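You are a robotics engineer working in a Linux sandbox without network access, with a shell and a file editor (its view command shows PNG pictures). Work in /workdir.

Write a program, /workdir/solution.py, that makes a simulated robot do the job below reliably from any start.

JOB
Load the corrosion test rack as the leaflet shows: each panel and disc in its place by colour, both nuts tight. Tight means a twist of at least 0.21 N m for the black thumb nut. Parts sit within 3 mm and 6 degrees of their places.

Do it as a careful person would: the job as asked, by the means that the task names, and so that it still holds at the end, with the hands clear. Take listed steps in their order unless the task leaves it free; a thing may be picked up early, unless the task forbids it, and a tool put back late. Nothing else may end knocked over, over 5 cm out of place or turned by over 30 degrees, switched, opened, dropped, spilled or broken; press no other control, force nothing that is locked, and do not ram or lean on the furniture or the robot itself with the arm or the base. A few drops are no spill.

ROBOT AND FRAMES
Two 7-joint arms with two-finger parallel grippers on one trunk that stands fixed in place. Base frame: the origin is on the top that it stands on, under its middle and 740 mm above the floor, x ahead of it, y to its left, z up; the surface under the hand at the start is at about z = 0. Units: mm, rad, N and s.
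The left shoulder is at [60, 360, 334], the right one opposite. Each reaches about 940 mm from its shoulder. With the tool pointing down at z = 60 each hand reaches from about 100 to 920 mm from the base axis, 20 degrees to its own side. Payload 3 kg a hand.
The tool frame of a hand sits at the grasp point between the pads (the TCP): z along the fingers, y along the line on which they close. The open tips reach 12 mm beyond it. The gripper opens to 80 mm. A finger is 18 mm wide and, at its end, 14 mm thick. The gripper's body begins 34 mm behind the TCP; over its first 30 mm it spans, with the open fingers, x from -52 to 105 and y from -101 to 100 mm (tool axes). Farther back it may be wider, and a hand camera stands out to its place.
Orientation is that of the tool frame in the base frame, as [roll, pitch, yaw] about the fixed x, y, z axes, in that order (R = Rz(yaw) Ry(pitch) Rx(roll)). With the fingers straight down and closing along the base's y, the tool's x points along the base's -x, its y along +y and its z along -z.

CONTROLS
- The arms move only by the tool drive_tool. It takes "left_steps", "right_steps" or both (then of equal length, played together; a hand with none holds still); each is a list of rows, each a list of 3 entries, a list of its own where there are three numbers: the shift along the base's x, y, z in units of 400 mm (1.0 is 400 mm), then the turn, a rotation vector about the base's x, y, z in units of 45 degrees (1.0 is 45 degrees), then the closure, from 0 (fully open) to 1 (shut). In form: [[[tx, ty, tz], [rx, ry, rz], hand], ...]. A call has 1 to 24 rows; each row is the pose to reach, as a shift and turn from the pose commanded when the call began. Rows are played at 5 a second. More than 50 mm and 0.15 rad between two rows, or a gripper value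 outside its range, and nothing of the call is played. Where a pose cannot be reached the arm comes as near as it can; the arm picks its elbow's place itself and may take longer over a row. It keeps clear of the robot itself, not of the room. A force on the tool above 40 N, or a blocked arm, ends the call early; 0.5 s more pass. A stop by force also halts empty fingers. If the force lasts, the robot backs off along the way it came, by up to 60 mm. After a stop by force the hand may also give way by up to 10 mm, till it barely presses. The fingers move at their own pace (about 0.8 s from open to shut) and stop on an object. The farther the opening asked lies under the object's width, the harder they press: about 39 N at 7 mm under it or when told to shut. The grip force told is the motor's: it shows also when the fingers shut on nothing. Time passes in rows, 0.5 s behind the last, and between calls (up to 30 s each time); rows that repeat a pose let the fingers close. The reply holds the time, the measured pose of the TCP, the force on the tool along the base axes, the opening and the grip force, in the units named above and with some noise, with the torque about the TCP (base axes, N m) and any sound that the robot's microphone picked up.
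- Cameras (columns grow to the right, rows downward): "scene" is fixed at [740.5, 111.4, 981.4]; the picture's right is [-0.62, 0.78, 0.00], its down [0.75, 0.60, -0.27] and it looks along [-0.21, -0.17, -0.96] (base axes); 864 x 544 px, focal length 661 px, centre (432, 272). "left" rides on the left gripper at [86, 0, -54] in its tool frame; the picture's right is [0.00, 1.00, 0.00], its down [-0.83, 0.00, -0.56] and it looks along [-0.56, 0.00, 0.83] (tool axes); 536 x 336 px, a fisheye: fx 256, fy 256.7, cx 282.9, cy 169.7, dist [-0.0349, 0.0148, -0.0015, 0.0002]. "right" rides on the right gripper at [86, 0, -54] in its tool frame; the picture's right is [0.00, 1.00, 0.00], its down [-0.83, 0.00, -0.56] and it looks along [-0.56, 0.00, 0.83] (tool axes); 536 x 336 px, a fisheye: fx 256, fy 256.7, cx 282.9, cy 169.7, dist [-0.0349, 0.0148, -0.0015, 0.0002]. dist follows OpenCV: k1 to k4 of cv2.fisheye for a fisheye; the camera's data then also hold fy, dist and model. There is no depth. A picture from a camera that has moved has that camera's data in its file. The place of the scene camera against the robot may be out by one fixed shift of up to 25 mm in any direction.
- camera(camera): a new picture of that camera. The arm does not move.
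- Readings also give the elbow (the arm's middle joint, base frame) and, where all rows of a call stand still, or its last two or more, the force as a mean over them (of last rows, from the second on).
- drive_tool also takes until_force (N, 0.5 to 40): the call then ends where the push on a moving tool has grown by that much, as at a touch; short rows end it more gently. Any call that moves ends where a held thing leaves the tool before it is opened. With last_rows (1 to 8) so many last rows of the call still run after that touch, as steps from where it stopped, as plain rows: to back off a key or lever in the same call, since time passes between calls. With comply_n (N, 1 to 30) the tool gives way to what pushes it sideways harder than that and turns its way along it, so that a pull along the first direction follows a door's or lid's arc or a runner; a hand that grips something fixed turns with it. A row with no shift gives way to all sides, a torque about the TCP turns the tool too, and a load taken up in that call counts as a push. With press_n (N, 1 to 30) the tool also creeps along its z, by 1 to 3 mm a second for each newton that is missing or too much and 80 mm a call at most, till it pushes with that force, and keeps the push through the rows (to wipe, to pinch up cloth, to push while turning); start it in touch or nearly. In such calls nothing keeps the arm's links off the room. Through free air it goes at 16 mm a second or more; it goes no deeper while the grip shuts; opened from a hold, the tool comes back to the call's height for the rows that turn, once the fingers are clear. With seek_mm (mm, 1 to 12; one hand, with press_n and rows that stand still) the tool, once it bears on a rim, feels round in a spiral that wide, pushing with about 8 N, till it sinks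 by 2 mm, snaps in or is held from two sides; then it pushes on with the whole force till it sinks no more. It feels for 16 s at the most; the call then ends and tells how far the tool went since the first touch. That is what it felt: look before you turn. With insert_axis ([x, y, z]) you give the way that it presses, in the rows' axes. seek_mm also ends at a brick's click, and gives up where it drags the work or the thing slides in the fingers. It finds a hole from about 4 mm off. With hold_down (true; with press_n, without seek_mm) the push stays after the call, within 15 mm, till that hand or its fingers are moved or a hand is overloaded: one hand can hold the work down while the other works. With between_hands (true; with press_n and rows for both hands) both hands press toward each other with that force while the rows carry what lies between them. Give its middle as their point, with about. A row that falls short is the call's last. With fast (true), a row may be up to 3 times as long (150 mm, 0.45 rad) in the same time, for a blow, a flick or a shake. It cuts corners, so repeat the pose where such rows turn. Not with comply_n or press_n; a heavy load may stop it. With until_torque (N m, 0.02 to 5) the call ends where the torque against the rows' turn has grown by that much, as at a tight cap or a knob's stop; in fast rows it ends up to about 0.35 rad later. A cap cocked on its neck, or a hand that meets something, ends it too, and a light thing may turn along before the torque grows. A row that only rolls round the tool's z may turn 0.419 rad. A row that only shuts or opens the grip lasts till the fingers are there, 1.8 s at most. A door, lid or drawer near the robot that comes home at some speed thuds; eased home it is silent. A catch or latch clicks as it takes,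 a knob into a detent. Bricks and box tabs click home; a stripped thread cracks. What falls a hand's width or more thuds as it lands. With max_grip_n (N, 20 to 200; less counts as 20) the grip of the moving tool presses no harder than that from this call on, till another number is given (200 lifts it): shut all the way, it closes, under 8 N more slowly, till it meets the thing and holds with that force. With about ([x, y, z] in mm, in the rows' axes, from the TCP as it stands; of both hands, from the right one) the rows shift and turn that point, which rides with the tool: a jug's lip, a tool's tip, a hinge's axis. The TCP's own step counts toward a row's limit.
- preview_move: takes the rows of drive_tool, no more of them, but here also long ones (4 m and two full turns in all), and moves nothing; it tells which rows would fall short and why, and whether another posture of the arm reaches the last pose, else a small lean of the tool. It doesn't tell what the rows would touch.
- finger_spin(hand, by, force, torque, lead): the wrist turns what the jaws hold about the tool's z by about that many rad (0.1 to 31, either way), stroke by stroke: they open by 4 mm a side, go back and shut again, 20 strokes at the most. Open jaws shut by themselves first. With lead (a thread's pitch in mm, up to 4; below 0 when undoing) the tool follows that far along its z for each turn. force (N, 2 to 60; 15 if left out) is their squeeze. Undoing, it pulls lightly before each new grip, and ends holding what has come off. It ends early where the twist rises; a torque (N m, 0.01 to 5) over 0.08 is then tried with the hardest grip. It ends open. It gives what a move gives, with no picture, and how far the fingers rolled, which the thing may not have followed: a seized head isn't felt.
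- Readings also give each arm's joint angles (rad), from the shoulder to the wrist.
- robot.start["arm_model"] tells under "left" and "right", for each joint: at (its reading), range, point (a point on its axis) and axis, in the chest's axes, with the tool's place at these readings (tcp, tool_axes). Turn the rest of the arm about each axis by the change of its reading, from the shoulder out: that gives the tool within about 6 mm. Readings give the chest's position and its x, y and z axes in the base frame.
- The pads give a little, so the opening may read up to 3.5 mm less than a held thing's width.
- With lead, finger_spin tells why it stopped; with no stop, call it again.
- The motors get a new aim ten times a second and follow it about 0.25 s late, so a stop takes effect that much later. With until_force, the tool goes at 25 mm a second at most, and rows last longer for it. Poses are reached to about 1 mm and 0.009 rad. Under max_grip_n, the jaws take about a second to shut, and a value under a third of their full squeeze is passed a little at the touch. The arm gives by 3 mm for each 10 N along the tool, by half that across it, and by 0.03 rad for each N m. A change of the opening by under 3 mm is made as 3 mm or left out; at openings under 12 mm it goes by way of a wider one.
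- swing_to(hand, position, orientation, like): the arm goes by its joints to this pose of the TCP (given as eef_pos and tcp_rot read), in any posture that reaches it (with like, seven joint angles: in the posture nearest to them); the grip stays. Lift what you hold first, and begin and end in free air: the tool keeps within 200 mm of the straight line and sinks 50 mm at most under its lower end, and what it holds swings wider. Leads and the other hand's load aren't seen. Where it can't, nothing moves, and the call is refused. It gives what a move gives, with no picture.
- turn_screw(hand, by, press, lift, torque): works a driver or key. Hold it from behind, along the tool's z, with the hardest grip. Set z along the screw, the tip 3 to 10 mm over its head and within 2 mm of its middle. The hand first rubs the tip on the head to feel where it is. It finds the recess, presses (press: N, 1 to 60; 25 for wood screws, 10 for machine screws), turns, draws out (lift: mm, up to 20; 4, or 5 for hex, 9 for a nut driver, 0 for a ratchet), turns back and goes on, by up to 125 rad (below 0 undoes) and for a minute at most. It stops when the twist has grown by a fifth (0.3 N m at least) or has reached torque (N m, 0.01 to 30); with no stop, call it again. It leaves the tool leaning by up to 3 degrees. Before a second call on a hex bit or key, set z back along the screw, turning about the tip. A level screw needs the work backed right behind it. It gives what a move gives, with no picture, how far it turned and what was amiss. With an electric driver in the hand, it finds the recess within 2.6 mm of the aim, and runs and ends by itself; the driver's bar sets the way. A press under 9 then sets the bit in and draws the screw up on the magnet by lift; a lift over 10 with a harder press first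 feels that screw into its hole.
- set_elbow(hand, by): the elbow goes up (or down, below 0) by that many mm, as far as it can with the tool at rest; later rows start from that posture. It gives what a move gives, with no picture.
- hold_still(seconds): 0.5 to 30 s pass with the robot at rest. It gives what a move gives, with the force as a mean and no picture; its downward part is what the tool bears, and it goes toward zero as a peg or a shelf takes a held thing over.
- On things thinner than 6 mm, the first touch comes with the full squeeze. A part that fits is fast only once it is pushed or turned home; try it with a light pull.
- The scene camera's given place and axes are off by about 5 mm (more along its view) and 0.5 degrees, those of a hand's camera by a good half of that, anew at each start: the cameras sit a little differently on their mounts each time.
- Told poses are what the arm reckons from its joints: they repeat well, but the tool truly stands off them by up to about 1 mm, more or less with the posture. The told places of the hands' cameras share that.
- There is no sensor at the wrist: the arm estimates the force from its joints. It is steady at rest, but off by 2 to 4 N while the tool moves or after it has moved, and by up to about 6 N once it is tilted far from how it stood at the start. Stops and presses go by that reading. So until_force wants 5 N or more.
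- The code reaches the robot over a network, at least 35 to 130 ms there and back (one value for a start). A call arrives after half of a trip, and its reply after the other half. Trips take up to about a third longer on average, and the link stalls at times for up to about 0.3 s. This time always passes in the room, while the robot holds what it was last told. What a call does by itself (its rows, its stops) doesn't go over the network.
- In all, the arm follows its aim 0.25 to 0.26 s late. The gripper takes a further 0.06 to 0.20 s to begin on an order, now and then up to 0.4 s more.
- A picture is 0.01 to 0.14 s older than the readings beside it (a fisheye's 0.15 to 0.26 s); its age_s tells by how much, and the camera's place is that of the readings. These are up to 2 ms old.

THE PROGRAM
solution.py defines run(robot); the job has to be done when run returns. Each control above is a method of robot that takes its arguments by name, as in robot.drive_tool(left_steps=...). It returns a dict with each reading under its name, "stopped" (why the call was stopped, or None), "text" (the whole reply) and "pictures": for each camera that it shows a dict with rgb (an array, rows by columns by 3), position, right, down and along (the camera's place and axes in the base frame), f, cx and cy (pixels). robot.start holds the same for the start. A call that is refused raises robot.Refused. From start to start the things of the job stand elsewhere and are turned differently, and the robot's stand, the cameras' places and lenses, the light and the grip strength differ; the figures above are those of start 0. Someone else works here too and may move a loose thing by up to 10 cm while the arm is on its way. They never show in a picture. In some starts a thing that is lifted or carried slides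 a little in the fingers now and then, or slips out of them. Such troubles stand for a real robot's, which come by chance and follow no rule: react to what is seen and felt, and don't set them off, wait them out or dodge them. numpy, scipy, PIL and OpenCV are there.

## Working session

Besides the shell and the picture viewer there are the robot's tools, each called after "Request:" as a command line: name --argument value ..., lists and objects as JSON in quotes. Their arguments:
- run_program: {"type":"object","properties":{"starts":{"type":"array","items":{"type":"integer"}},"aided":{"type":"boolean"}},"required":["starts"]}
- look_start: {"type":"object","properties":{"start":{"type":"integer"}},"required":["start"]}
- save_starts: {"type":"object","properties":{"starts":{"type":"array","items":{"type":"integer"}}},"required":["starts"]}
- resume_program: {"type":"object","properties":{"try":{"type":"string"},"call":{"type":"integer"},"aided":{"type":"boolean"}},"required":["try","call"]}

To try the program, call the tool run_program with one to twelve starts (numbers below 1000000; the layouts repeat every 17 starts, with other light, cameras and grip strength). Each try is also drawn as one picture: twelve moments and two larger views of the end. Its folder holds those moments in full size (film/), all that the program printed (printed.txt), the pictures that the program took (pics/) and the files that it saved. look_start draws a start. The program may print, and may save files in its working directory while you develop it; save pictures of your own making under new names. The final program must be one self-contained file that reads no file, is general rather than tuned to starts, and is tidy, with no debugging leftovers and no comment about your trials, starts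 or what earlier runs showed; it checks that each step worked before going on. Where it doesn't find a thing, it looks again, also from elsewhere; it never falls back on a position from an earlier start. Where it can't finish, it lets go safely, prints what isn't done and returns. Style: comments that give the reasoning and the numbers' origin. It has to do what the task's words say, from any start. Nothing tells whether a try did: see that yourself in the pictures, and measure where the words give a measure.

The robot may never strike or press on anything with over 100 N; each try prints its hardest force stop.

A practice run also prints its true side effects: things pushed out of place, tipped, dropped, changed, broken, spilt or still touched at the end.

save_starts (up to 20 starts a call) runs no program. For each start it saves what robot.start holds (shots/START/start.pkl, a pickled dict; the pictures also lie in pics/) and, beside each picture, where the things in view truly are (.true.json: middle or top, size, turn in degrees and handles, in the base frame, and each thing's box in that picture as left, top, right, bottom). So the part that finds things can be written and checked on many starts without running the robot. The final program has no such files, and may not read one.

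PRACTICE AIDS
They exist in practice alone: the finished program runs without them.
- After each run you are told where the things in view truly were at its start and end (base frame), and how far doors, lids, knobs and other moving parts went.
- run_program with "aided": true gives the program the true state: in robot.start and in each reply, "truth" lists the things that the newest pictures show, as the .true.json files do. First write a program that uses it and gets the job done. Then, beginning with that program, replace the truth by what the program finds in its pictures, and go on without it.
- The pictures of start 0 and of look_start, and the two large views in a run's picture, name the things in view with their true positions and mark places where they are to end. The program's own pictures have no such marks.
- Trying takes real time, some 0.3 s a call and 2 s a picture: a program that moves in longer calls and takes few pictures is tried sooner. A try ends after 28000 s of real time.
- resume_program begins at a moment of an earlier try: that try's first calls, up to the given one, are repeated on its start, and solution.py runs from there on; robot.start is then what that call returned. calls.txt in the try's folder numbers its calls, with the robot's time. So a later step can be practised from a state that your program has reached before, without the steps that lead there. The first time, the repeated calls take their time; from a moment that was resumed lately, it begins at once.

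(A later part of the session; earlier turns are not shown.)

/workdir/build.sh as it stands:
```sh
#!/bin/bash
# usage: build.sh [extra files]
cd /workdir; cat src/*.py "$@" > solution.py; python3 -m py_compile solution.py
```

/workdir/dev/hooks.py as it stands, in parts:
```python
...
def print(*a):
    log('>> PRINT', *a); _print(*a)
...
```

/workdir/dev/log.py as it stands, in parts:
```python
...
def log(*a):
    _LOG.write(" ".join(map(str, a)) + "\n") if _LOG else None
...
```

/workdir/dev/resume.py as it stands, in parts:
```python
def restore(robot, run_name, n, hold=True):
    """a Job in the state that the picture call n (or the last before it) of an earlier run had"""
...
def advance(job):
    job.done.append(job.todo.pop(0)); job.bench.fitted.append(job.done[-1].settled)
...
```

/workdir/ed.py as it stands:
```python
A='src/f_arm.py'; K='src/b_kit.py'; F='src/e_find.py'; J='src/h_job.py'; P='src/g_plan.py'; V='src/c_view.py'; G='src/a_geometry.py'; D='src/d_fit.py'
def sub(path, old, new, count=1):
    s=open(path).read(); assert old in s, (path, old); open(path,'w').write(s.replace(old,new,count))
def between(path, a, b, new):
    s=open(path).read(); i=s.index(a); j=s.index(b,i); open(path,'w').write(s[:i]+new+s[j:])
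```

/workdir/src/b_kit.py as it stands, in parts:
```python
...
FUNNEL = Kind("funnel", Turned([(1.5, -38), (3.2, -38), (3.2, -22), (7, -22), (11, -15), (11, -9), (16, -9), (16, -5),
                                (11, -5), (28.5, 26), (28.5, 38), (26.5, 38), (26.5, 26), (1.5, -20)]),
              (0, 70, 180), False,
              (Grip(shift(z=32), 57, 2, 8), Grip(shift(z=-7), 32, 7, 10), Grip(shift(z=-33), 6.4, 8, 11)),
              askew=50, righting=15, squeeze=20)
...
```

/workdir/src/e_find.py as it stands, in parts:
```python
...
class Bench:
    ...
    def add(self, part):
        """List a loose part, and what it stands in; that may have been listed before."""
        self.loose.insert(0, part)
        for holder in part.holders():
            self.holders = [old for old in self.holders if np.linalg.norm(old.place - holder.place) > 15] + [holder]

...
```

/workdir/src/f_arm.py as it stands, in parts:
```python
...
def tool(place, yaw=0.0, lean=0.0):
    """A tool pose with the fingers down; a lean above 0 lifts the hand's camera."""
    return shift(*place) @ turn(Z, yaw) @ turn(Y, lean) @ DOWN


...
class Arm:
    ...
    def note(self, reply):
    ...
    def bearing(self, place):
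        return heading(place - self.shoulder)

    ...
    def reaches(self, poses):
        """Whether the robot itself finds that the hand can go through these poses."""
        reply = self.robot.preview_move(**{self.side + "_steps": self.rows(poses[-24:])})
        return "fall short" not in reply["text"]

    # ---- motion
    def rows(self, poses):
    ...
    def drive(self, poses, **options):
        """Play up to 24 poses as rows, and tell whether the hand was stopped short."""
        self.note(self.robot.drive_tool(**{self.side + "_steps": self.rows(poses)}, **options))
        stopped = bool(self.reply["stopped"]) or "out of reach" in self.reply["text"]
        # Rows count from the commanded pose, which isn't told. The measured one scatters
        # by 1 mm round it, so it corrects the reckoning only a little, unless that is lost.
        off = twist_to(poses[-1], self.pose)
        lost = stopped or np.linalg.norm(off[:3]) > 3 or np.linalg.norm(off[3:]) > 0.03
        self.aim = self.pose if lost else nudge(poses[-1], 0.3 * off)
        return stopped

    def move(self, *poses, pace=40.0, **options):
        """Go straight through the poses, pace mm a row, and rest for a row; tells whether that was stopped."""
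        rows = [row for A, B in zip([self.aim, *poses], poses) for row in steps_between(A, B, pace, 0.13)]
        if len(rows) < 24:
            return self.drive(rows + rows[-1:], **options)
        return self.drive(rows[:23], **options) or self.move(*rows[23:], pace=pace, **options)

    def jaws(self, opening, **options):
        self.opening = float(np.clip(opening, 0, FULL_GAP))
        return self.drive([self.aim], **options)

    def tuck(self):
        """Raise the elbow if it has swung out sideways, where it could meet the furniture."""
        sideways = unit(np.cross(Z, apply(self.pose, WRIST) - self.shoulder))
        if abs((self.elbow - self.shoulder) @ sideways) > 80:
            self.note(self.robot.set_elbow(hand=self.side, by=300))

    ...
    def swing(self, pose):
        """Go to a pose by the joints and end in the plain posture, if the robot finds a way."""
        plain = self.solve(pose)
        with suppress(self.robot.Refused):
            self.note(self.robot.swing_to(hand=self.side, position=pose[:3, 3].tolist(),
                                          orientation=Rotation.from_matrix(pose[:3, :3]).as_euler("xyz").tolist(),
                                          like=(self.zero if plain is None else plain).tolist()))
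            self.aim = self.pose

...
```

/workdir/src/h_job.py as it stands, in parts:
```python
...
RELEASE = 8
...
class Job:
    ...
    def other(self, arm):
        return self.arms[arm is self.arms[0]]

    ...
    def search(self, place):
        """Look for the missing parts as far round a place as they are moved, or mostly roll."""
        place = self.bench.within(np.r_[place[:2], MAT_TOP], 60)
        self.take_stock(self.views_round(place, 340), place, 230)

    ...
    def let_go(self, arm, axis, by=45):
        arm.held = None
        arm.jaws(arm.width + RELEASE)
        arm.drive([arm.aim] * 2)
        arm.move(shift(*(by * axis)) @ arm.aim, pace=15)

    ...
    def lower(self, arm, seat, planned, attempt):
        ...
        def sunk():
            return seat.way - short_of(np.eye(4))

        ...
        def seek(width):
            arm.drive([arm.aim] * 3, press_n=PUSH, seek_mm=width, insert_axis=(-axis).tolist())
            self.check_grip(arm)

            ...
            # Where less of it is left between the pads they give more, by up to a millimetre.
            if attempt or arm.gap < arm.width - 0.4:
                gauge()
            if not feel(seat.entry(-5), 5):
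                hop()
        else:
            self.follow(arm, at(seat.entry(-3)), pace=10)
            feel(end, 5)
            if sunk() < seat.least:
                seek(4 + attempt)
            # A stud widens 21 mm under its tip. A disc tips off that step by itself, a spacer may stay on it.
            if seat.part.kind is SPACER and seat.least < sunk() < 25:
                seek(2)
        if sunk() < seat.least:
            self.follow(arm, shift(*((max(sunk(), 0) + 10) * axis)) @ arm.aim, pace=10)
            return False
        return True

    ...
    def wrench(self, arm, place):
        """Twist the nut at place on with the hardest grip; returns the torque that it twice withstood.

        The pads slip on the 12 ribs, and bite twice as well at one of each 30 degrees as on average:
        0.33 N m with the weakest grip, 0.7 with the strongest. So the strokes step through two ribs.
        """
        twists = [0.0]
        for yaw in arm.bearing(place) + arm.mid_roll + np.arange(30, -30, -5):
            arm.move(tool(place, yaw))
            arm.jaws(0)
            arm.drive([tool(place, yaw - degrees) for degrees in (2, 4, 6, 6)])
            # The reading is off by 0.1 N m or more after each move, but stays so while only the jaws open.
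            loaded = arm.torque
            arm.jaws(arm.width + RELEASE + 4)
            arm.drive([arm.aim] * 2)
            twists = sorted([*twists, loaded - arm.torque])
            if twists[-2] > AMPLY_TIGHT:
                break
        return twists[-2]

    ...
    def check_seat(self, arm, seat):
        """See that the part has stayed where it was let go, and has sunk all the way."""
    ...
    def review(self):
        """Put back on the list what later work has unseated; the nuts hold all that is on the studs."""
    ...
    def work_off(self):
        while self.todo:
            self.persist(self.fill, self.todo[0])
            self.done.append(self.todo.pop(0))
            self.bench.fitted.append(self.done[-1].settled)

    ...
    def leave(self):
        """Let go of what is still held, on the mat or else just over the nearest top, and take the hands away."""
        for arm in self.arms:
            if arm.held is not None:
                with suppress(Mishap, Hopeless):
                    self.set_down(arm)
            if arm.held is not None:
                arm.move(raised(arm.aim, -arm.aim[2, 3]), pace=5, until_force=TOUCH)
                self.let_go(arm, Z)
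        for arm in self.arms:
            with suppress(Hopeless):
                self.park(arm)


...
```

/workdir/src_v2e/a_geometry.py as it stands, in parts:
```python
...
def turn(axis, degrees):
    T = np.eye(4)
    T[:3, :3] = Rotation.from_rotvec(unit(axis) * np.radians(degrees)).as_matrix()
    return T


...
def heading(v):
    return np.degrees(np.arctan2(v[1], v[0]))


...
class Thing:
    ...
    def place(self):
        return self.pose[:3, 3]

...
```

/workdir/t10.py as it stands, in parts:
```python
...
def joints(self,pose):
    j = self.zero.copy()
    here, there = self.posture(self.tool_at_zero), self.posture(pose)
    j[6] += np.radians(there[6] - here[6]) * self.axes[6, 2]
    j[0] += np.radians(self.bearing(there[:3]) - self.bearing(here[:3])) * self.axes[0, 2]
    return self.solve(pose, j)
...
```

```bash
cd /workdir && for s in 105 123 127; do echo "=== $s"; awk '/PICKED.*funnel/{f=1} f' runs/036_start$s/log.txt | sed -E 's/ q\[[^]]*\]//; s/ T-?[0-9.]+//' | cut -c1-260 | head -48; done
```

```text
=== 105
>> PICKED 0s orange funnel [623.6 96.4 45.5] z[0.01 -0.01 1.00] h0.0 left stage None held [0.3 0.0 34.1] z[-0.00 -0.00 -1.00] h179.9
#586 t1330 drive l n13  p[502.8, -104.3, 202.4] F[1.4, 0.0, 3.0] gap53.8/19  
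#587 camera left
>> sight [0.1 -0.1 33.8] z[0.01 0.01 -1.00] h179.9 agree 0.67 0.67 0.41 True rack [468.1 -189.1 0.0] z[0.00 0.00 1.00] h-0.0 
#588 t1331 drive l n3  p[502.3, -103.7, 190.8] F[1.3, -1.1, 1.9] gap53.8/18  
#589 t1334 drive l n8 until_force=9 p[502.8, -104.4, 168.5] F[-0.1, 1.6, 1.2] gap53.8/20 stopped in row 7: TOUCH 
#590 t1351 drive l n3 press_n=8 seek_mm=4 insert_axis=[-0.0, -0.0, -1.0] p[503.9, -103.9, 167.2] F[-0.3, -0.4, 8.9] gap53.8/18  {'the left tool went since the first touch': [0.7, 0.3, -0.8]}
#591 t1352 drive l n5  p[503.3, -102.7, 193.4] F[1.0, 0.1, -2.1] gap53.8/19  
>> LOWER funnel on the tube False
#592 t1353 drive l n2  p[502.2, -104.9, 202.3] F[0.7, 0.5, -0.6] gap53.8/19  
#593 camera left
>> sight [2.4 -0.2 33.2] z[-0.08 0.02 -1.00] h179.9 agree 0.50 0.68 0.42 True rack [467.7 -189.0 0.0] z[0.00 0.00 1.00] h-0.1 
#594 t1355 drive l n3  p[502.6, -103.6, 190.3] F[0.9, 0.0, 1.2] gap53.8/19  
#595 t1357 drive l n8 until_force=9 p[502.7, -103.6, 168.1] F[0.5, -0.5, 2.7] gap53.8/19 stopped in row 7: TOUCH 
#596 t1374 drive l n3 press_n=8 seek_mm=5 insert_axis=[-0.0, -0.0, -1.0] p[505.7, -108.6, 168.4] F[1.0, 2.5, 9.3] gap53.8/19  {'the left tool went since the first touch': [2.6, -4.6, 0.4]}
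#597 t1376 drive l n4  p[504.8, -108.4, 194.3] F[1.2, -0.8, -0.6] gap53.8/19  
>> LOWER funnel on the tube False
#598 t1377 drive l n2  p[502.5, -103.5, 203.1] F[0.6, -0.2, -0.4] gap53.8/19  
#599 camera left
>> sight [3.7 -0.2 32.8] z[-0.12 0.02 -0.99] h179.9 agree 0.64 0.65 0.43 True rack [467.9 -189.3 0.0] z[0.00 0.00 1.00] h-0.0 
#600 t1379 drive l n3  p[502.9, -103.4, 189.4] F[-0.7, -1.0, 1.0] gap53.8/19  
#601 t1381 drive l n8 until_force=9 p[503.3, -103.9, 168.1] F[-0.8, -1.9, 2.7] gap53.8/18 stopped in row 7: TOUCH 
#602 t1389 drive l n3 press_n=8 seek_mm=6 insert_axis=[-0.0, -0.0, -1.0] p[499.8, -106.1, 156.1] F[-0.1, 0.3, 1.6] gap53.8/18 stopped in row 3: it sank and bears again, or is held from two sides {'the left tool went since the first touch': [-3.7, -2.5, -11.8]}
>> LOWER funnel on the tube True
#603 t1390 drive l n1  p[499.8, -106.1, 156.0] F[-0.3, 0.2, 0.5] gap62.0/0  
#604 t1391 drive l n2  p[499.9, -106.1, 156.0] F[-0.2, 0.2, 0.5] gap62.0/0  
#605 t1392 drive l n4  p[499.5, -106.0, 201.1] F[-0.2, -1.5, -1.6] gap62.0/0  
#606 camera left
>> SEATED funnel on the tube 1 [-1.34 -1.02 -2.67] [-0.03  0.3  -0.  ] 0.72 0.72 True
#607 t1398 drive l n22  p[380.4, 420.3, 329.9] F[0.2, -1.5, 0.9] gap62.0/0  
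#609 t1401 drive r n12  p[429.6, -198.5, 227.2] F[-1.0, 1.0, -1.2] gap35.5/0  
#610 camera right
#612 t1406 drive r n21  p[490.4, -223.8, 227.0] F[-0.1, 1.4, -1.4] gap35.5/0  
#613 camera right
>> SEATED red panel in slot 1 2 [-0.21 -0.59 -0.23] [ 0.38 -0.01 -0.46] 0.76 0.76 True
>> SEATED white panel in slot 2 2 [-0.66 -0.04  0.06] [ 0.16  0.35 -0.03] 0.78 0.78 True
>> SEATED blue panel in slot 3 2 [-0.75 -0.49 -0.08] [0.24 0.62 0.16] 0.75 0.75 True
>> SEATED green panel in slot 4 2 [-0.21  0.03 -0.71] [0.16 0.31 0.03] 0.72 0.72 True
>> SEATED tube in the socket 2 [-0.16  0.31 -1.64] [-0.23 -0.38 -0.  ] 0.56 0.57 True
>> SEATED funnel on the tube 2 [-1.05 -0.77 -0.32] [ 0.61 -0.7  -0.  ] 0.71 0.71 True
#614 t1413 drive r n23  p[380.3, -520.7, 330.4] F[0.6, 2.3, -0.7] gap35.5/0  
=== 123
>> PICKED 0s orange funnel [648.2 142.9 45.6] z[0.00 -0.01 1.00] h0.0 left stage None held [-0.4 0.1 34.3] z[-0.00 -0.00 -1.00] h179.9
#698 t1446 drive l n11  p[499.5, -2.5, 202.3] F[1.5, 1.6, 2.5] gap54.0/19  
#699 camera left
>> sight [-2.0 0.7 34.3] z[-0.01 -0.01 -1.00] h179.9 agree 0.57 0.64 0.46 True rack [465.4 -87.6 0.0] z[0.00 0.00 1.00] h-0.3 
#700 t1448 drive l n3  p[501.0, -0.1, 191.6] F[-0.6, 1.7, 1.8] gap54.0/19  
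#701 t1450 drive l n8 until_force=9 p[501.2, -0.3, 168.5] F[-0.4, 2.6, 2.0] gap53.8/18 stopped in row 7: TOUCH 
#702 t1467 drive l n3 press_n=8 seek_mm=4 insert_axis=[-0.0, -0.0, -1.0] p[499.2, -0.6, 165.1] F[0.3, 1.6, 10.4] gap53.8/18  {'the left tool went since the first touch': [-3.2, 0.4, -3.0]}
#703 t1468 drive l n5  p[498.2, 0.7, 195.2] F[0.6, 2.5, 2.8] gap53.8/18  
>> LOWER funnel on the tube False
#704 t1469 drive l n2  p[500.5, -0.5, 202.1] F[0.8, 1.6, 0.9] gap53.8/18  
#705 camera left
>> sight [1.5 0.5 34.6] z[-0.16 0.00 -0.99] h179.9 agree 0.37 0.60 0.46 True rack [464.9 -87.7 0.0] z[0.00 0.00 1.00] h-0.4 
#706 t1471 drive l n3  p[500.8, 1.0, 190.4] F[1.4, -0.3, 2.3] gap53.8/18  
#707 t1473 drive l n8 until_force=9 p[500.4, 0.9, 168.2] F[0.8, 3.6, 3.6] gap53.8/18 stopped in row 7: TOUCH 
#708 t1491 drive l n3 press_n=8 seek_mm=5 insert_axis=[-0.0, -0.0, -1.0] p[498.2, -4.4, 156.2] F[-0.7, 1.7, 2.9] gap53.8/18 stopped in row 3: it sank and bears again, or is held from two sides {'the left tool went since the first touch': [-2.9, -4.9, -11.9]}
>> LOWER funnel on the tube True
#709 t1492 drive l n1  p[498.3, -4.4, 156.1] F[-0.7, 1.8, 2.1] gap61.9/0  
#710 t1493 drive l n2  p[498.3, -4.4, 156.2] F[-0.7, 1.8, 2.1] gap61.9/0  
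#711 t1494 drive l n4  p[498.1, -4.2, 201.1] F[1.0, 2.2, -0.6] gap61.9/0  
#712 camera left
>> SEATED funnel on the tube 1 [-1.28 -2.03 -2.33] [-0.08  0.11  0.  ] 0.69 0.67 True
#713 t1499 drive l n22  p[379.8, 521.3, 329.4] F[0.1, 0.5, 3.2] gap61.9/0  
#715 t1503 drive r n15  p[428.0, -103.8, 226.0] F[1.5, 0.0, -1.2] gap35.3/0  
#716 camera right
#718 t1508 drive r n21  p[493.2, -119.2, 226.5] F[-0.2, -0.3, -1.5] gap35.3/0  
#719 camera right
>> SEATED red panel in slot 1 2 [-0.01 -0.42 -0.42] [ 0.27 -0.35 -0.24] 0.75 0.75 True
>> SEATED white panel in slot 2 2 [-0.57 -0.49 -0.23] [0.11 0.08 0.07] 0.67 0.68 True
>> SEATED blue panel in slot 3 2 [-0.55 -0.96 -0.46] [ 0.06  0.26 -0.1 ] 0.72 0.72 True
>> SEATED green panel in slot 4 2 [-0.49 -0.64 -1.26] [-0.23  0.46 -0.13] 0.75 0.76 True
>> SEATED tube in the socket 2 [ 0.04 -1.18  0.13] [ 0.67  0.22 -0.  ] 0.53 0.53 True
>> SEATED funnel on the tube 2 [-1.49 -0.35 -1.2 ] [ 0.56 -0.44 -0.  ] 0.70 0.69 True
#720 t1514 drive r n23  p[380.5, -520.3, 329.7] F[1.1, 0.3, -0.8] gap35.3/0  
=== 127
>> PICKED 0s orange funnel [291.0 257.6 24.4] z[-0.12 0.88 0.46] h94.2 right stage None held [22.7 -0.0 24.8] z[-0.71 0.00 -0.71] h-179.8
#597 t1386 drive r n17  p[360.0, 74.0, 220.2] F[-2.5, 2.6, -1.1] gap55.0/20  
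#598 t1387 set_e r n0 by=300 p[360.0, 74.2, 220.2] F[-2.5, 2.6, -1.1] gap55.0/20  
#599 camera right
>> sight [33.4 -0.2 12.1] z[-0.94 0.02 -0.35] h-179.6 agree 0.27 0.32 0.57 True rack [395.1 -11.2 0.0] z[0.00 0.00 1.00] h44.0 
>> LOWER funnel on the tube False
>> PRINT Trying again: the hand can't bring the funnel on the tube.
#601 t1396 drive r n14  p[310.6, 337.5, 58.4] F[-2.2, 0.4, -1.4] gap55.0/20  
#602 t1397 set_e r n0 by=300 p[310.7, 337.7, 58.7] F[-2.1, -0.7, -1.0] gap55.0/20  
#603 t1399 drive r n7 until_force=6 p[311.3, 338.1, 44.0] F[-1.0, -0.3, -0.3] gap54.7/19 stopped in row 6: TOUCH 
#604 t1400 drive r n1  p[311.3, 338.2, 44.1] F[-0.9, -0.4, -0.1] gap62.8/0  
#605 t1401 drive r n2  p[311.3, 338.2, 44.1] F[-0.9, -0.3, -0.1] gap62.8/0  
#606 t1402 drive r n4  p[311.2, 337.8, 89.6] F[-1.3, -1.0, -0.4] gap62.8/0  
#607 t1408 drive r n23  p[358.9, -270.5, 301.6] F[-2.3, 0.3, 0.2] gap62.8/0  
#608 t1410 drive r n9  p[380.2, -519.9, 330.1] F[-1.6, 0.8, -2.1] gap62.8/0  
#610 t1416 drive l n23  p[369.9, 362.9, 165.6] F[-0.7, -0.2, -0.6] gap37.7/0  
#611 t1417 drive l n4  p[368.7, 341.6, 151.0] F[-0.1, 0.4, 0.4] gap37.7/0  
#612 camera left
#614 t1423 drive l n23  p[332.4, 312.8, 163.0] F[0.0, -0.3, -0.6] gap37.7/0  
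#615 t1425 drive l n7  p[324.5, 306.4, 152.4] F[-1.3, -1.2, 0.1] gap37.7/0  
#616 camera left
>> find orange funnel 1s 0.66 [294, 308, 26] t72
>> inspect orange funnel [294.3 308.7 26.1] z[0.46 0.82 0.34] h61.0 -> orange funnel [294.4 307.5 26.0] z[0.37 0.88 0.31] h65.0
>> SET DOWN orange funnel [294.4 307.5 26.0] z[0.37 0.88 0.31] h65.0
#618 t1430 drive l n16  p[305.9, 336.9, 81.9] F[-1.1, -1.8, 1.3] gap70.8/0  
#619 camera left
>> recognise orange funnel [294.4 307.5 26.0] z[0.37 0.88 0.31] h65.0 -> [294.9 307.6 25.5] z[0.37 0.88 0.30] h65.0 0.67
#620 t1432 drive l n2  p[307.1, 336.9, 58.2] F[-2.2, -0.3, -0.8] gap70.8/0  
#621 t1434 drive l n5 until_force=9 p[307.4, 337.3, 36.7] F[-0.9, -0.7, 2.3] gap70.8/0  
#622 t1435 drive l n1 max_grip_n=20 p[307.3, 337.3, 36.6] F[-0.7, -0.7, 2.4] gap54.1/17  
#623 t1437 drive l n4  p[307.0, 337.2, 66.3] F[0.1, -1.5, -1.5] gap54.1/17  
>> PICKED 0s orange funnel [294.4 307.5 26.0] z[0.37 0.88 0.31] h65.0 left stage None held [12.3 0.1 31.7] z[-0.38 -0.00 -0.92] h180.0
#625 t1442 drive l n23  p[351.9, 118.5, 208.1] F[-0.3, 0.4, -1.0] gap54.1/17  
#626 t1444 drive l n6  p[360.7, 74.8, 212.0] F[0.1, 0.4, 0.9] gap54.1/17  
#627 camera left
>> sight [12.3 0.5 32.6] z[-0.40 0.01 -0.92] h180.0 agree 0.60 0.58 0.50 True rack [395.5 -8.9 0.0] z[0.00 0.00 1.00] h44.1 
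#628 t1446 drive l n4  p[359.3, 77.9, 191.5] F[0.8, 0.1, 1.3] gap54.1/17  
#629 t1448 drive l n8 until_force=9 p[361.1, 77.3, 169.2] F[-0.6, -0.2, 0.0] gap54.1/17 stopped in row 7: TOUCH 
#630 t1457 drive l n3 press_n=8 seek_mm=4 insert_axis=[-0.0, -0.0, -1.0] p[359.4, 73.5, 157.4] F[-0.9, 0.0, 0.7] gap54.1/17 stopped in row 3: it sank and bears again, or is held from two sides {'the left tool went since the first touch': [-1.0, -3.7, -10.4]}
>> LOWER funnel on the tube True
#631 t1458 drive l n1  p[359.4, 73.5, 157.2] F[-0.9, 0.1, 0.3] gap62.1/0  
#632 t1459 drive l n2  p[359.4, 73.5, 157.3] F[-0.9, 0.1, 0.3] gap62.1/0  
#633 t1460 drive l n4  p[359.0, 73.3, 202.5] F[-1.2, -0.2, -0.3] gap62.1/0  
#634 camera left
>> SEATED funnel on the tube 1 [-0.54 -1.68 -2.09] [-0.06 -0.08  0.  ] 0.67 0.63 True
#635 t1465 drive l n20  p[379.8, 600.1, 329.7] F[1.2, -0.4, 0.3] gap62.1/0  
#637 t1469 drive r n18  p[362.0, -32.1, 227.3] F[-2.3, -1.7, 0.0] gap62.8/0  
#638 camera right
```

```bash
cd /workdir && cat src/b_kit.py
```

```text
# ---------------------------------------------------------------- the kit
# Sizes in mm, measured in the hand cameras' pictures and by the jaws' opening. A thing's frame
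# has z up as it stands; parts have their origin in the middle of their length.

MAT_TOP, PLATE_TOP, BOSS_TOP, SOCKET_TOP, STUD_TOP = 8.0, 26.0, 38.0, 41.0, 122.0
MAT_SIZE, PLATE_SIZE = np.array([320.0, 718.0]), np.array([149.0, 269.0])
# The table's corners in the mat's frame: it ends 43 mm before the mat and 240 mm beside it.
TABLE_LOW, TABLE_HIGH = np.array([-340.0, -599.0]), np.array([203.0, 599.0])
# Other furniture stands near the table's ends, an open door 100 mm from the right one. The hands stay between these.
FENCES = np.array([-640.0, 800.0])

# The rack's frame lies on the table under the middle of the plate, x from slots to studs.
STUDS = [shift(34.6, -95.0), shift(34.6, -12.0)]
SOCKET = shift(34.6, 85.2)
SLOTS = [shift(-45.4, y, 49.0) @ turn(Y, -20) for y in (-96, -32, 32, 96)]
SLOT_DEPTH = 18.0


def make_mat():
    """Its frame lies on the table, x away from the leaflet, which stands along a long side."""
    return Thing("mat", [Block((*MAT_SIZE, MAT_TOP), shift(z=MAT_TOP / 2), only_top=True)])


def make_table():
    return Thing("table", [Block((4000, 4000, 100), shift(z=-50))])


def make_fences():
    return Thing("fences", [Block((4000, 200, 2000), shift(y=v)) for v in FENCES + [-100, 100]])


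def make_leaflet():
    """The room that the leaflet may take, in the mat's frame: a propped card that leans back by 30 degrees."""
    return Thing("leaflet", [Block((20, 650, 320), shift(-210, 25) @ turn(Y, -30) @ shift(-10, 0, 150)),
                             Block((160, 650, 20), shift(-310, 25, 10))])


def make_robot(shoulders):
    """The trunk's post and the parts of the arms that stand on the table."""
    return Thing("robot", [pipe(130, 0, 0, 110), pipe(50, 0, 110, 600)]
                 + [pipe(width, 0, low, high, shift(*shoulder[:2])) for shoulder in shoulders
                    for width, low, high in ((220, 0, 140), (160, 140, 400))])


def make_rack():
    shown = [Block((*PLATE_SIZE, 18), shift(z=PLATE_TOP - 9), only_top=True),
             pipe(41, 31.5, PLATE_TOP, SOCKET_TOP, SOCKET)]
    for stud in STUDS:
        shown += [Turned([(0, BOSS_TOP), (3.9, BOSS_TOP), (3.9, STUD_TOP - 1), (3, STUD_TOP), (0, STUD_TOP)], stud),
                  pipe(19.5, 0, PLATE_TOP, BOSS_TOP, stud)]
    shown += [Block((4.1, 49.5, 1), slot @ shift(z=-0.5), only_top=True) for slot in SLOTS]
    blocks = [Block((16, 62, 24), slot @ shift(z=-12)) for slot in SLOTS]
    return Thing("rack", shown + blocks, shown=shown)


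def make_fingers(gap):
    """The fingers in the tool frame: the task's figures, the rest as the other camera shows it."""
    solids = []
    for side in (-1, 1):
        solids += [Block((18, 14, 18), shift(0, side * (gap / 2 + 7), 3)),
                   Block((20, 14, 14), shift(0, side * (gap / 2 + 14), -13)),
                   Block((22, 27, 16), shift(0, side * (gap / 2 + 13.5), -28))]
    return Thing("fingers", solids)


# The gripper's body in two tiers, its clamp, the camera, the camera's stalk, the wrist's knob and the wrist.
HAND = Thing("hand", [Block((44, 202, 28), shift(z=-51)), Block((62, 202, 55), shift(z=-90)),
                      Block((24, 40, 40), shift(-41, 0, -64)),
                      Block((30, 30, 24), shift(92, 0, -64) @ turn(Y, -34)),
                      Block((66, 10, 10), shift(55, 0, -79) @ turn(Y, -22)),
                      Block((80, 190, 40), shift(-38, 0, -140)), pipe(110, 0, -300, -117)])
PALM = Thing("palm", HAND.solids[:1])
BULK = np.vstack([HAND.skin(40), make_fingers(80).skin(40)])


@dataclass(eq=False)
class Grip:
    """A place where a part can be pinched. The jaws close along the frame's y and come down its z."""
    frame: np.ndarray
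    width: float
    deepest: float      # how far beyond the TCP that place is held; the fingertips lie at 12
    shallowest: float   # and how far out it may lie where the fingertips need room
    by_the_top: float = 0.0     # how much farther at a pinch, if the tool comes along the part's axis


@dataclass(eq=False)
class Kind:
    name: str
    solid: object
    tilts: tuple             # the angles from upright at which it lies still on a top
    reversible: bool         # whether it fits either way up
    grips: tuple = ()        # the first is the one in which it is fitted
    askew: float = 16.0      # how far the tool may be off its axis as it is fitted, in degrees
    righting: float = 0.0    # from which lean it settles safely into a rest: half of that which topples it
    holder: object = None    # what it may stand in on the mat, in its own frame
    squeeze: float = 200.0   # the grip's limit in N; 20 is the least, for thin plastic

    @property
    def half(self):
        return self.solid.high[2]

    @property
    def reach(self):
        """How far its middle may lie from that of a patch of its colour."""
        return max(10.0, 0.5 * np.linalg.norm(self.solid.high[1:]))

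    @cached_property
    def rim(self):
        """Points on the edges, which hold the part's extremes in every direction."""
        return self.solid.edges(1e6 * Z, 2.0)[0]


BY_ENDS = Grip(turn(X, 90), 16, 5, 10)
PANEL = Kind("panel", Block((3, 48, 80)), (90,), True,
             (Grip(shift(z=27) @ turn(Z, 90), 3, 0, 6), Grip(shift(z=14) @ turn(Y, 90), 48, 9, 12)),
             askew=31, righting=50, holder=Block((16, 62, 16), shift(z=-32)))
DISC = Kind("disc", Turned([(4.75, -2.5), (22.6, -2.5), (22.8, 2.3), (4.75, 2.5)]), (0,), True,
            (Grip(shift(), 46, 4.5, 11.3),), righting=40,
            holder=Turned([(0, -11.5), (15, -11.5), (15, -2.5), (4, -2.5), (4, 8), (0, 8)]))
SPACER = Kind("spacer", pipe(19.8, 9.6, -8, 8), (0, 90), True, (Grip(shift(), 20, 6.5, 10.3, 3), BY_ENDS),
              righting=26)
NUT = Kind("nut", Turned([(4.2, -8), (8, -8), (8, -4), (13.4, -4), (13.4, 8), (4.2, 8)]), (0, 90, 180), False,
           (Grip(shift(z=2), 27.5, 5, 9.5, 2), BY_ENDS), righting=20)
TUBE = Kind("tube", Turned([(0, -45), (15, -45), (15, 45), (12, 45), (12, -42), (0, -42)]), (0, 90), False,
            (Grip(shift(z=33), 30, 3, 7.5), Grip(shift(), 30, 3, 7.5)), askew=40, righting=9, squeeze=20)
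FUNNEL = Kind("funnel", Turned([(1.5, -38), (3.2, -38), (3.2, -22), (7, -22), (11, -15), (11, -9), (16, -9), (16, -5),
                                (11, -5), (28.5, 26), (28.5, 38), (26.5, 38), (26.5, 26), (1.5, -20)]),
              (0, 70, 180), False,
              (Grip(shift(z=32), 57, 2, 8), Grip(shift(z=-7), 32, 7, 10), Grip(shift(z=-33), 6.4, 8, 11)),
              askew=50, righting=15, squeeze=20)
# The cup that the funnel comes in. It stays where it is, and from above it looks like the tube.
CUP = Kind("cup", pipe(34, 24, -15, 15), (0,), True)


class Part(Thing):
    """A part of the kit; held_up tells that it stands in its kind's holder."""

    def __init__(self, kind, colour, pose=None, held_up=False):
        super().__init__(f"{colour} {kind.name}", [kind.solid], pose)
        self.kind, self.colour, self.held_up = kind, colour, held_up

    @property
    def tilt(self):
        tilt = angle(self.axis, Z)
        return min(tilt, 180 - tilt) if self.kind.reversible else tilt

    def rim(self):
        return apply(self.pose, self.kind.rim)

    @property
    def steady(self):
        """Whether it can be set down like this on a bare top; the funnel does stand on its tip, but only just."""
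        rim = self.rim()
        feet = rim[rim[:, 2] < rim[:, 2].min() + 1]
        return not self.held_up and np.ptp(feet[:, :2], axis=0).max() > 0.3 * (self.place[2] - feet[0, 2])

    def headings(self):
        """The turns about the vertical that make it look different, some 6 mm apart at its ends."""
        if self.kind is not PANEL and not 1 < self.tilt < 179:
            return [0]
        step = min(22.5, np.degrees(6 / np.linalg.norm(self.rim()[:, :2] - self.place[:2], axis=1).max()))
        return np.arange(0, 180 if self.kind.reversible else 360, step)

    def spins(self):
        """The turns about its own axis that leave it as it is."""
        return [turn(Z, degrees) for degrees in range(0, 360, 180 if self.kind is PANEL else 15)]

    def turns(self):
        """The part in all poses that can't be told from this one."""
        flips = [np.eye(4), turn(X, 180)] if self.kind.reversible else [np.eye(4)]
        return [self.at(self.pose @ flip @ spin) for flip in flips for spin in self.spins()]

    def holders(self):
        return [Thing("holder", [self.kind.holder], self.pose)] if self.held_up else []


# ---------------------------------------------------------------- the leaflet

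@dataclass(eq=False)
class Seat:
    name: str
    part: Part      # as it is to end, in the rack's frame
    way: float      # how far it travels along its axis from the first touch to there
    least: float    # and how much of that has to be done before it may be let go

    @cached_property
    def settled(self):
        """The part once it is let go: the slot's play lets a panel lean by 3.5 degrees more."""
        return self.part.at(self.part.pose @ shift(-2, 0, 0.5) @ turn(Y, -3.5)) if self.part.kind is PANEL else self.part

    def entry(self, depth, inset=7.0, degrees=14.0):
        """How the part stands against its seat once it has gone in by depth.

        A slot is only 1.5 mm longer than a panel is wide, so that goes in by a corner, inset from
        the slot's end. The tilt puts the corner nearly under the grip and lets it sink by 10 mm.
        It is the corner on the side of the slots that are still empty.
        """
        if self.part.kind is not PANEL:
            return shift(z=self.way - depth)
        corner = shift(0, *PANEL.solid.half[1:] * [1, -1])
        return corner @ shift(0, -inset, self.way - depth) @ turn(X, -degrees) @ inv(corner)


def leaflet_steps():
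    """The leaflet's steps 2 to 7 in their order. Slots and studs count from the end away from the socket."""
    for n, (slot, colour) in enumerate(zip(SLOTS, ("red", "white", "blue", "green")), 1):
        yield Seat(f"{colour} panel in slot {n}", Part(PANEL, colour, slot @ shift(z=PANEL.half - SLOT_DEPTH)),
                   SLOT_DEPTH, SLOT_DEPTH - 4)
    layers = [layer for metals in (("steel", "copper"), ("brass", "steel"), ("copper", "brass"))
              for layer in ((DISC, metals), (SPACER, ("white", "white")))] + [(NUT, ("black", "black"))]
    foot = BOSS_TOP
    for kind, colours in layers:
        for n, (stud, colour) in enumerate(zip(STUDS, colours), 1):
            # 8 mm down a stud nothing comes off it again; the nut meets the thread after 12.
            yield Seat(f"{colour} {kind.name} on stud {n}", Part(kind, colour, stud @ shift(z=foot + kind.half)),
                       STUD_TOP - foot, 8)
        foot += 2 * kind.half
    tube = SOCKET @ shift(z=PLATE_TOP + TUBE.half)
    yield Seat("tube in the socket", Part(TUBE, "white", tube), SOCKET_TOP - PLATE_TOP, SOCKET_TOP - PLATE_TOP - 4)
    # The funnel rests on its flange, which lies 9 mm under its middle and 29 mm over its tip.
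    yield Seat("funnel on the tube", Part(FUNNEL, "orange", tube @ shift(z=TUBE.half + 9)), 29, 26)
```

```bash
cd /workdir && for d in runs/02[0-6]_* runs/036_*; do echo "$(basename $d) $(grep -a -h -E 'LOWER funnel' $d/log.txt | awk '{print $NF}' | tr '\n' ' ') | $(awk '/PICKED.*funnel/{f=1} f' $d/log.txt | grep -a -o "seek_mm=[0-9]*\|first touch': \[[^]]*\]" | tr '\n' ' ' | sed "s/first touch': //g") | $(grep -a -m1 'SEATED tube' $d/log.txt | cut -c30-)"; done
```

```text
020_start0 True  |  | 1 [-0.48 -0.88  0.92] [-0.47  0.18  0.  ] 0.81 0.81 True
020_start52  |  | 
021_start52  |  | 
022_start52 True  | seek_mm=4 [-1.7, 1.0, -11.2]  | 1 [ 0.37 -0.2   0.68] [0.32 0.15 0.  ] 0.58 0.58 True
022_start67  |  | 
022_start70  |  | 
022_start73  |  | 
022_start75  |  | 
022_start81  |  | 
023_start101  |  | 
023_start87 True  |  | 1 [-0.03 -0.88  1.38] [-0.25 -0.17  0.  ] 0.77 0.77 True
023_start88 True  |  | 1 [-0.7  -0.16  0.65] [-0.49  0.22 -0.  ] 0.78 0.78 True
023_start90  |  | 1 [-0.4  -0.68  0.55] [-0.57 -0.07  0.  ] 0.73 0.73 True
023_start92  |  | 
023_start93  |  | 
023_start97  |  | 1 [ 0.42 -0.26  0.99] [ 0.11  0.22 -0.  ] 0.65 0.65 True
023_start98  |  | 
024_start93  |  | 
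025_start93  |  | 
026_start106 True  |  | 1 [-0.91 -0.43  1.11] [-0.51  0.27 -0.  ] 0.80 0.80 True
026_start108 True  |  | 1 [-0.41 -0.74  0.94] [-0.51  0.15  0.  ] 0.78 0.78 True
026_start109 True  |  | 1 [-0.34 -0.53  0.73] [0.12 0.08 0.  ] 0.63 0.63 True
026_start110 True  |  | 1 [0.25 0.07 1.16] [-0.39 -0.1   0.  ] 0.77 0.77 True
026_start111 True  |  | 1 [ 0.1  -0.62  0.72] [-0.27  0.04  0.  ] 0.74 0.74 True
026_start112 True  | seek_mm=4 [-3.4, -3.1, -12.0]  | 1 [ 0.12 -0.39  0.92] [-0.33  0.18 -0.  ] 0.82 0.82 True
026_start114 True  |  | 1 [-0.06 -0.65  1.18] [ 0.17  0.   -0.  ] 0.63 0.63 True
026_start118 True  |  | 1 [-0.4   0.8   0.96] [ 0.   -0.07 -0.  ] 0.66 0.65 True
036_start102 True  |  | 1 [-1.19 -0.21  0.92] [-0.53  0.16  0.  ] 0.82 0.82 True
036_start103 True  | seek_mm=4 [1.1, -2.5, -11.6]  | 1 [-0.04 -0.15  0.25] [0.43 0.01 0.  ] 0.59 0.59 True
036_start104  |  | 
036_start105 False False True  | seek_mm=4 [0.7, 0.3, -0.8] seek_mm=5 [2.6, -4.6, 0.4] seek_mm=6 [-3.7, -2.5, -11.8]  | 1 [-0.53 -0.51  1.05] [-0.57  0.28 -0.  ] 0.78 0.78 True
036_start107 True  |  | 1 [-0.71 -0.9   1.48] [-0.41 -0.04 -0.  ] 0.79 0.79 True
036_start113  |  | 
036_start115 True  |  | 1 [ 0.5  -1.03  1.41] [-0.37  0.18  0.  ] 0.78 0.78 True
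036_start116 True  |  | 1 [-0.4  -0.5   0.87] [-0.32 -0.06  0.  ] 0.80 0.80 True
036_start117 True  |  | 1 [0.03 0.42 1.02] [0.24 0.15 0.  ] 0.75 0.75 True
036_start123 False True  | seek_mm=4 [-3.2, 0.4, -3.0] seek_mm=5 [-2.9, -4.9, -11.9]  | 1 [-0.29  0.03  1.17] [-0.33  0.21 -0.  ] 0.77 0.77 True
036_start125 True  |  | 1 [-0.35 -0.17  1.08] [-0.67  0.2   0.  ] 0.74 0.74 True
036_start127 False True  | seek_mm=4 [-1.0, -3.7, -10.4]  | 1 [ 0.01 -0.89  1.01] [-0.38 -0.01  0.  ] 0.77 0.77 True
```

```bash
cd /workdir && for d in runs/026_* runs/036_*; do echo "$(basename $d) $(grep -a -h -E '>> twist|>> PRINT' $d/log.txt | cut -c4-90 | tr '\n' ';')"; done; grep -a -c 'LOWER.*False' runs/036_*/log.txt; grep -a -h 'LOWER.*False' runs/036_*/log.txt runs/026_*/log.txt | sort | uniq -c
```

```text
026_start106 PRINT Trying again: the white spacer on stud 1 isn't home.;PRINT Trying again: the white spacer on stud 1 isn't home.;twist 0.43;twist 0.35;
026_start108 PRINT Trying again: the white spacer slipped out of the fingers.;PRINT Trying again: the white spacer slipped out of the fingers.;PRINT Trying again: the white spacer on stud 2 isn't home.;twist 0.39;twist 0.44;
026_start109 twist 0.34;twist 0.32;
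026_start110 PRINT Trying again: the white spacer on stud 2 isn't home.;twist 0.29;twist 0.29;
026_start111 twist 0.34;twist 0.35;
026_start112 twist 0.3;twist 0.38;
026_start114 PRINT Trying again: the white spacer on stud 1 isn't home.;twist 0.35;twist 0.38;PRINT Trying again: the fingers met something above the white tube.;
026_start118 PRINT Trying again: the white spacer is no longer where it was.;twist 0.49;twist 0.45;
036_start102 twist 0.32;PRINT Trying again: the black nut is no longer where it was.;twist 0.29;
036_start103 twist 0.36;twist 0.37;
036_start104 PRINT Stopped: row 1 steps farther than a row can; nothing moved. Not done: black nut o;
036_start105 twist 0.41;twist 0.33;
036_start107 PRINT Trying again: the copper disc slipped out of the fingers.;twist 0.37;twist 0.37;
036_start113 PRINT Trying again: the red panel slipped out of the fingers.;PRINT Trying again: the white spacer slipped out of the fingers.;twist 0.31;PRINT Stopped: row 1 steps farther than a row can; nothing moved. Not done: black nut o;
036_start115 twist 0.26;twist 0.29;
036_start116 twist 0.37;twist 0.36;
036_start117 twist 0.49;twist 0.46;
036_start123 PRINT Trying again: the white spacer is no longer where it was.;twist 0.23;twist 0.36;twist 0.32;
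036_start125 PRINT Trying again: the brass disc slipped out of the fingers.;twist 0.34;PRINT Trying again: the black nut slipped out of the fingers.;twist 0.27;
036_start127 twist 0.35;twist 0.51;PRINT Trying again: the orange funnel doesn't lie as was thought.;PRINT Trying again: the hand can't bring the funnel on the tube.;
runs/036_start102/log.txt:0
runs/036_start103/log.txt:0
runs/036_start104/log.txt:0
runs/036_start105/log.txt:2
runs/036_start107/log.txt:0
runs/036_start113/log.txt:0
runs/036_start115/log.txt:0
runs/036_start116/log.txt:0
runs/036_start117/log.txt:0
runs/036_start123/log.txt:2
runs/036_start125/log.txt:0
runs/036_start127/log.txt:1
      1 >> LOWER brass disc on stud 1 False
      1 >> LOWER copper disc on stud 1 False
      1 >> LOWER copper disc on stud 2 False
      4 >> LOWER funnel on the tube False
```

```bash
cd /workdir && cat > tw.py <<'E'
import re,sys,glob
for d in sorted(glob.glob('runs/'+sys.argv[1]+'*')):
    L=open(d+'/log.txt',errors='ignore').read().split('\n'); out=[]; cur=[]; g=0
    for i,l in enumerate(L):
        m=re.match(r'#\d+ t\d+ drive \w n4  p.* T(-?[\d.]+) .*gap(2[567]\.\d)/(\d+)',l)
        if m and i+2<len(L) and ' n1 ' in L[i+1] and ' n2 ' in L[i+2] and ' n1 ' in L[i-1] and 'max_grip' not in L[i-1]:
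            t2=re.search(r' T(-?[\d.]+) ',L[i+2]); cur.append(float(m[1])-float(t2[1])); g=m[3]
        if l.startswith('>> twist'): print(d[5:],f'{g}N',' '.join(f'{x:5.2f}' for x in cur),'=>',l[9:]); cur=[]
E
python3 tw.py 036; python3 tw.py 026
```

```text
036_start102 23N  0.24  0.21  0.13  0.19  0.10  0.03  0.50  0.32  0.28  0.24  0.04  0.09 => 0.32
036_start102 24N  0.25  0.25  0.11  0.09  0.06  0.33  0.29  0.08  0.13 -0.08  0.09  0.10 => 0.29
036_start103 26N -0.01  0.22  0.33  0.24  0.12  0.18  0.08  0.16  0.44  0.36 => 0.36
036_start103 26N  0.37  0.23  0.13  0.25  0.19  0.30  0.25  0.24  0.22 -0.03  0.44 => 0.37
036_start105 32N  0.43  0.16  0.30  0.41 => 0.41
036_start105 31N  0.21  0.08  0.14  0.16  0.32  0.35  0.33  0.31  0.24  0.25  0.12  0.24 => 0.33
036_start107 31N  0.41  0.28  0.29  0.20  0.23  0.08  0.37 => 0.37
036_start107 31N  0.22  0.23  0.16  0.07  0.37  0.40 => 0.37
036_start113 29N  0.31  0.08 -0.07  0.31  0.38  0.15  0.08  0.04 -0.01  0.25  0.23  0.24 => 0.31
036_start115 24N  0.26  0.19  0.22  0.12  0.17  0.09  0.18  0.27  0.20  0.10  0.03  0.18 => 0.26
036_start115 24N  0.10  0.05  0.37  0.27  0.19  0.16  0.10  0.05  0.15  0.29  0.22  0.14 => 0.29
036_start116 39N  0.37  0.45 => 0.37
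036_start116 40N  0.36  0.38 => 0.36
036_start117 39N  0.49  0.53 => 0.49
036_start117 39N  0.27  0.32  0.22  0.22  0.05  0.46  0.53 => 0.46
036_start123 25N  0.00  0.09  0.33  0.23  0.21  0.15  0.07  0.11  0.23  0.20  0.23  0.15 => 0.23
036_start123 25N -0.01  0.00  0.36  0.30  0.25  0.04  0.09  0.01  0.31  0.37 => 0.36
036_start123 25N  0.13  0.15  0.27  0.32  0.15  0.10 -0.01  0.02  0.36  0.16  0.27  0.20 => 0.32
036_start125 25N  0.19  0.15  0.05  0.02  0.26  0.34  0.09  0.19  0.14 -0.03  0.17  0.35 => 0.34
036_start125 25N  0.13 -0.01  0.33  0.27  0.15  0.13  0.07  0.06  0.26  0.26  0.16  0.21 => 0.27
036_start127 42N  0.33  0.35  0.21  0.16  0.27  0.30  0.44 => 0.35
036_start127 42N  0.05  0.08  0.19  0.51  0.31  0.68 => 0.51
026_start106 41N  0.20  0.20  0.31  0.43  0.55 => 0.43
026_start106 42N  0.29  0.35  0.20  0.15  0.31  0.40 => 0.35
026_start108 35N  0.30  0.39  0.39 => 0.39
026_start108 35N  0.19  0.04  0.11  0.48  0.44 => 0.44
026_start109 33N  0.02  0.24  0.34  0.26  0.13  0.18  0.03  0.25  0.37 => 0.34
026_start109 33N  0.23  0.07 -0.04  0.30  0.32  0.21  0.18  0.11  0.05  0.28  0.37  0.18 => 0.32
026_start110 26N  0.20  0.31  0.23  0.18  0.15 -0.03  0.20  0.29  0.13  0.08  0.12 -0.04 => 0.29
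026_start110 26N  0.24  0.12  0.09  0.06  0.04  0.35  0.29  0.18  0.24  0.05  0.20  0.24 => 0.29
026_start111 30N  0.08  0.19  0.41  0.24  0.14  0.11  0.00  0.18  0.33  0.34 => 0.34
026_start111 30N  0.31  0.18  0.08  0.06  0.13  0.37  0.35 => 0.35
026_start112 22N  0.34  0.26  0.27  0.01  0.08  0.22  0.25  0.30  0.20  0.08  0.19 -0.01 => 0.3
026_start112 22N  0.48  0.27  0.22  0.13  0.11  0.06  0.38 => 0.38
026_start114 32N  0.15  0.33  0.42  0.28  0.10  0.16  0.04  0.27  0.35 => 0.35
026_start114 31N -0.03  0.26  0.38  0.50 => 0.38
026_start118 37N  0.06  0.26  0.31  0.52  0.49 => 0.49
026_start118 36N  0.46  0.45 => 0.45
```

```bash
cd /workdir && cp -r src src_v2f && cat > e.py <<'E'
from ed import *
sub(A, '''        reply = self.robot.preview_move(**{self.side + "_steps": self.rows(poses[-24:])})
        return "fall short" not in reply["text"]
''', '''        with suppress(self.robot.Refused):
            reply = self.robot.preview_move(**{self.side + "_steps": self.rows(poses[-24:])})
            return "fall short" not in reply["text"]
        return False
''')
sub(A, '''        self.note(self.robot.drive_tool(**{self.side + "_steps": self.rows(poses)}, **options))
        stopped =''', '''        try:
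            self.note(self.robot.drive_tool(**{self.side + "_steps": self.rows(poses)}, **options))
        except self.robot.Refused:
            return True
        stopped =''')
sub(A, '''    def tuck(self):''', '''    def unroll(self):
        """Roll the tool till the last joint is in the middle of its range, which may be the longer way round."""
        roll = np.degrees(self.limits[6].mean() - self.joints[6]) * (self.axes[6] @ self.tool_at_zero[:3, 2])
        self.move(self.aim @ turn(Z, roll / 2), self.aim @ turn(Z, roll))

    def tuck(self):''')
sub(J, '''        twists = [0.0]
        for yaw in arm.bearing(place) + arm.mid_roll + np.arange(30, -30, -5):
            arm.move(tool(place, yaw))
            arm.jaws(0)
            arm.drive([tool(place, yaw - degrees) for degrees in (2, 4, 6, 6)])
''', '''        arm.unroll()
        twists = [0.0]
        for yaw in heading(-arm.aim[:3, 0]) + np.arange(30, -30, -5):
            arm.move(tool(place, yaw))
            arm.jaws(0)
            arm.drive([arm.aim @ turn(Z, degrees) for degrees in (2, 4, 6, 6)])
''')
sub(J, '''            if sunk() < seat.least:
                seek(4 + attempt)
''', '''            # The tube leans in its socket, so its mouth follows the funnel's spiral by some millimetres.
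            if sunk() < seat.least:
                seek((6 if seat.part.kind is FUNNEL else 4) + attempt)
''')
sub(J, '''                self.let_go(arm, Z)
        for arm in self.arms:
''', '''                self.let_go(arm, Z)
            # They may still be shut on something that is fitted.
            arm.jaws(arm.gap + RELEASE)
        for arm in self.arms:
''')
E
python3 e.py && cat > exp/e34.py <<'E'
def experiment(robot):
    t = robot.start['t']; log('>> t', t)
    job = restore(robot, *(('036_start104', 461) if t < 1200 else ('036_start113', 624)), hold=False)
    arm = job.arms[t < 1200]; seat = job.todo[0]; arm.width = 26.7; log('>> seat', seat.name)
    job.parked.add(job.other(arm))
    down = np.r_[arm.pose[:2, 3], seat.part.place[2] + 7]
    job.wrench(arm, down)
    job.let_go(arm, Z); job.check_seat(arm, seat); advance(job)
    job.work_off(); job.review(); job.leave()
E
./build.sh dev/log.py dev/hooks.py dev/resume.py exp/e34.py; grep -n "^46[0-2]" runs/036_start104/calls.txt | cut -c1-150
```

```text
460:460 929.5 s finger_spin
461:461 978.8 s finger_spin
462:462 981.1 s drive_tool
```

Request:
resume_program --try "036_start104" --call 461

```text
start 104: the program ran to its end; ended at 1284 s after 106 calls; force stops 0; side effects: none; picture: runs/037_start104/film.png
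truly, at the start (base frame, mm): steel disc middle [573.0, -199.0, 20.0], turned 135.0 degrees; nylon spacer middle [736.0, -334.0, 8.0], turned 82.0 degrees; copper disc middle [567.0, -298.0, 20.0], turned 135.0 degrees; nylon spacer middle [586.0, -117.0, 16.0], turned -54.0 degrees; brass disc middle [474.0, -205.0, 20.0], turned 135.0 degrees; nylon spacer middle [742.0, -264.0, 8.0], turned -141.0 degrees; steel disc middle [620.0, -245.0, 20.0], turned 135.0 degrees; nylon spacer middle [721.0, -87.0, 16.0], turned -78.0 degrees; copper disc middle [527.0, -152.0, 20.0], turned 135.0 degrees; nylon spacer middle [654.0, -1.0, 16.0], turned -155.0 degrees; brass disc middle [520.0, -252.0, 20.0], turned 135.0 degrees; nylon spacer middle [736.0, -204.0, 8.0], turned 49.0 degrees; red scribed panel middle [131.0, 131.0, 48.0], turned 135.0 degrees; white scribed panel middle [244.0, 124.0, 48.0], turned 135.0 degrees; blue scribed panel middle [191.0, 71.0, 48.0], turned 135.0 degrees; green scribed panel middle [184.0, 184.0, 48.0], turned 135.0 degrees
truly, at the end (base frame, mm): steel disc middle [483.0, -59.0, 40.0], turned -180.0 degrees; nylon spacer middle [484.0, -59.0, 72.0], turned 158.0 degrees; copper disc middle [425.0, -1.0, 40.0], turned -165.0 degrees; nylon spacer middle [425.0, -1.0, 93.0], turned -24.0 degrees; brass disc middle [425.0, 0.0, 82.0], turned 180.0 degrees; nylon spacer middle [424.0, -1.0, 51.0], turned -45.0 degrees; steel disc middle [424.0, -1.0, 61.0], turned -150.0 degrees; nylon spacer middle [483.0, -59.0, 51.0], turned -18.0 degrees; copper disc middle [484.0, -59.0, 82.0], turned 136.0 degrees; nylon spacer middle [484.0, -59.0, 93.0], turned -111.0 degrees; brass disc middle [483.0, -59.0, 61.0], turned -179.0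 degrees; nylon spacer middle [425.0, -1.0, 72.0], turned 54.0 degrees; red scribed panel middle [422.0, -124.0, 69.0], turned 135.0 degrees; white scribed panel middle [376.0, -78.0, 69.0], turned 135.0 degrees; blue scribed panel middle [331.0, -34.0, 69.0], turned 135.0 degrees; green scribed panel middle [286.0, 11.0, 69.0], turned 135.0 degrees
```

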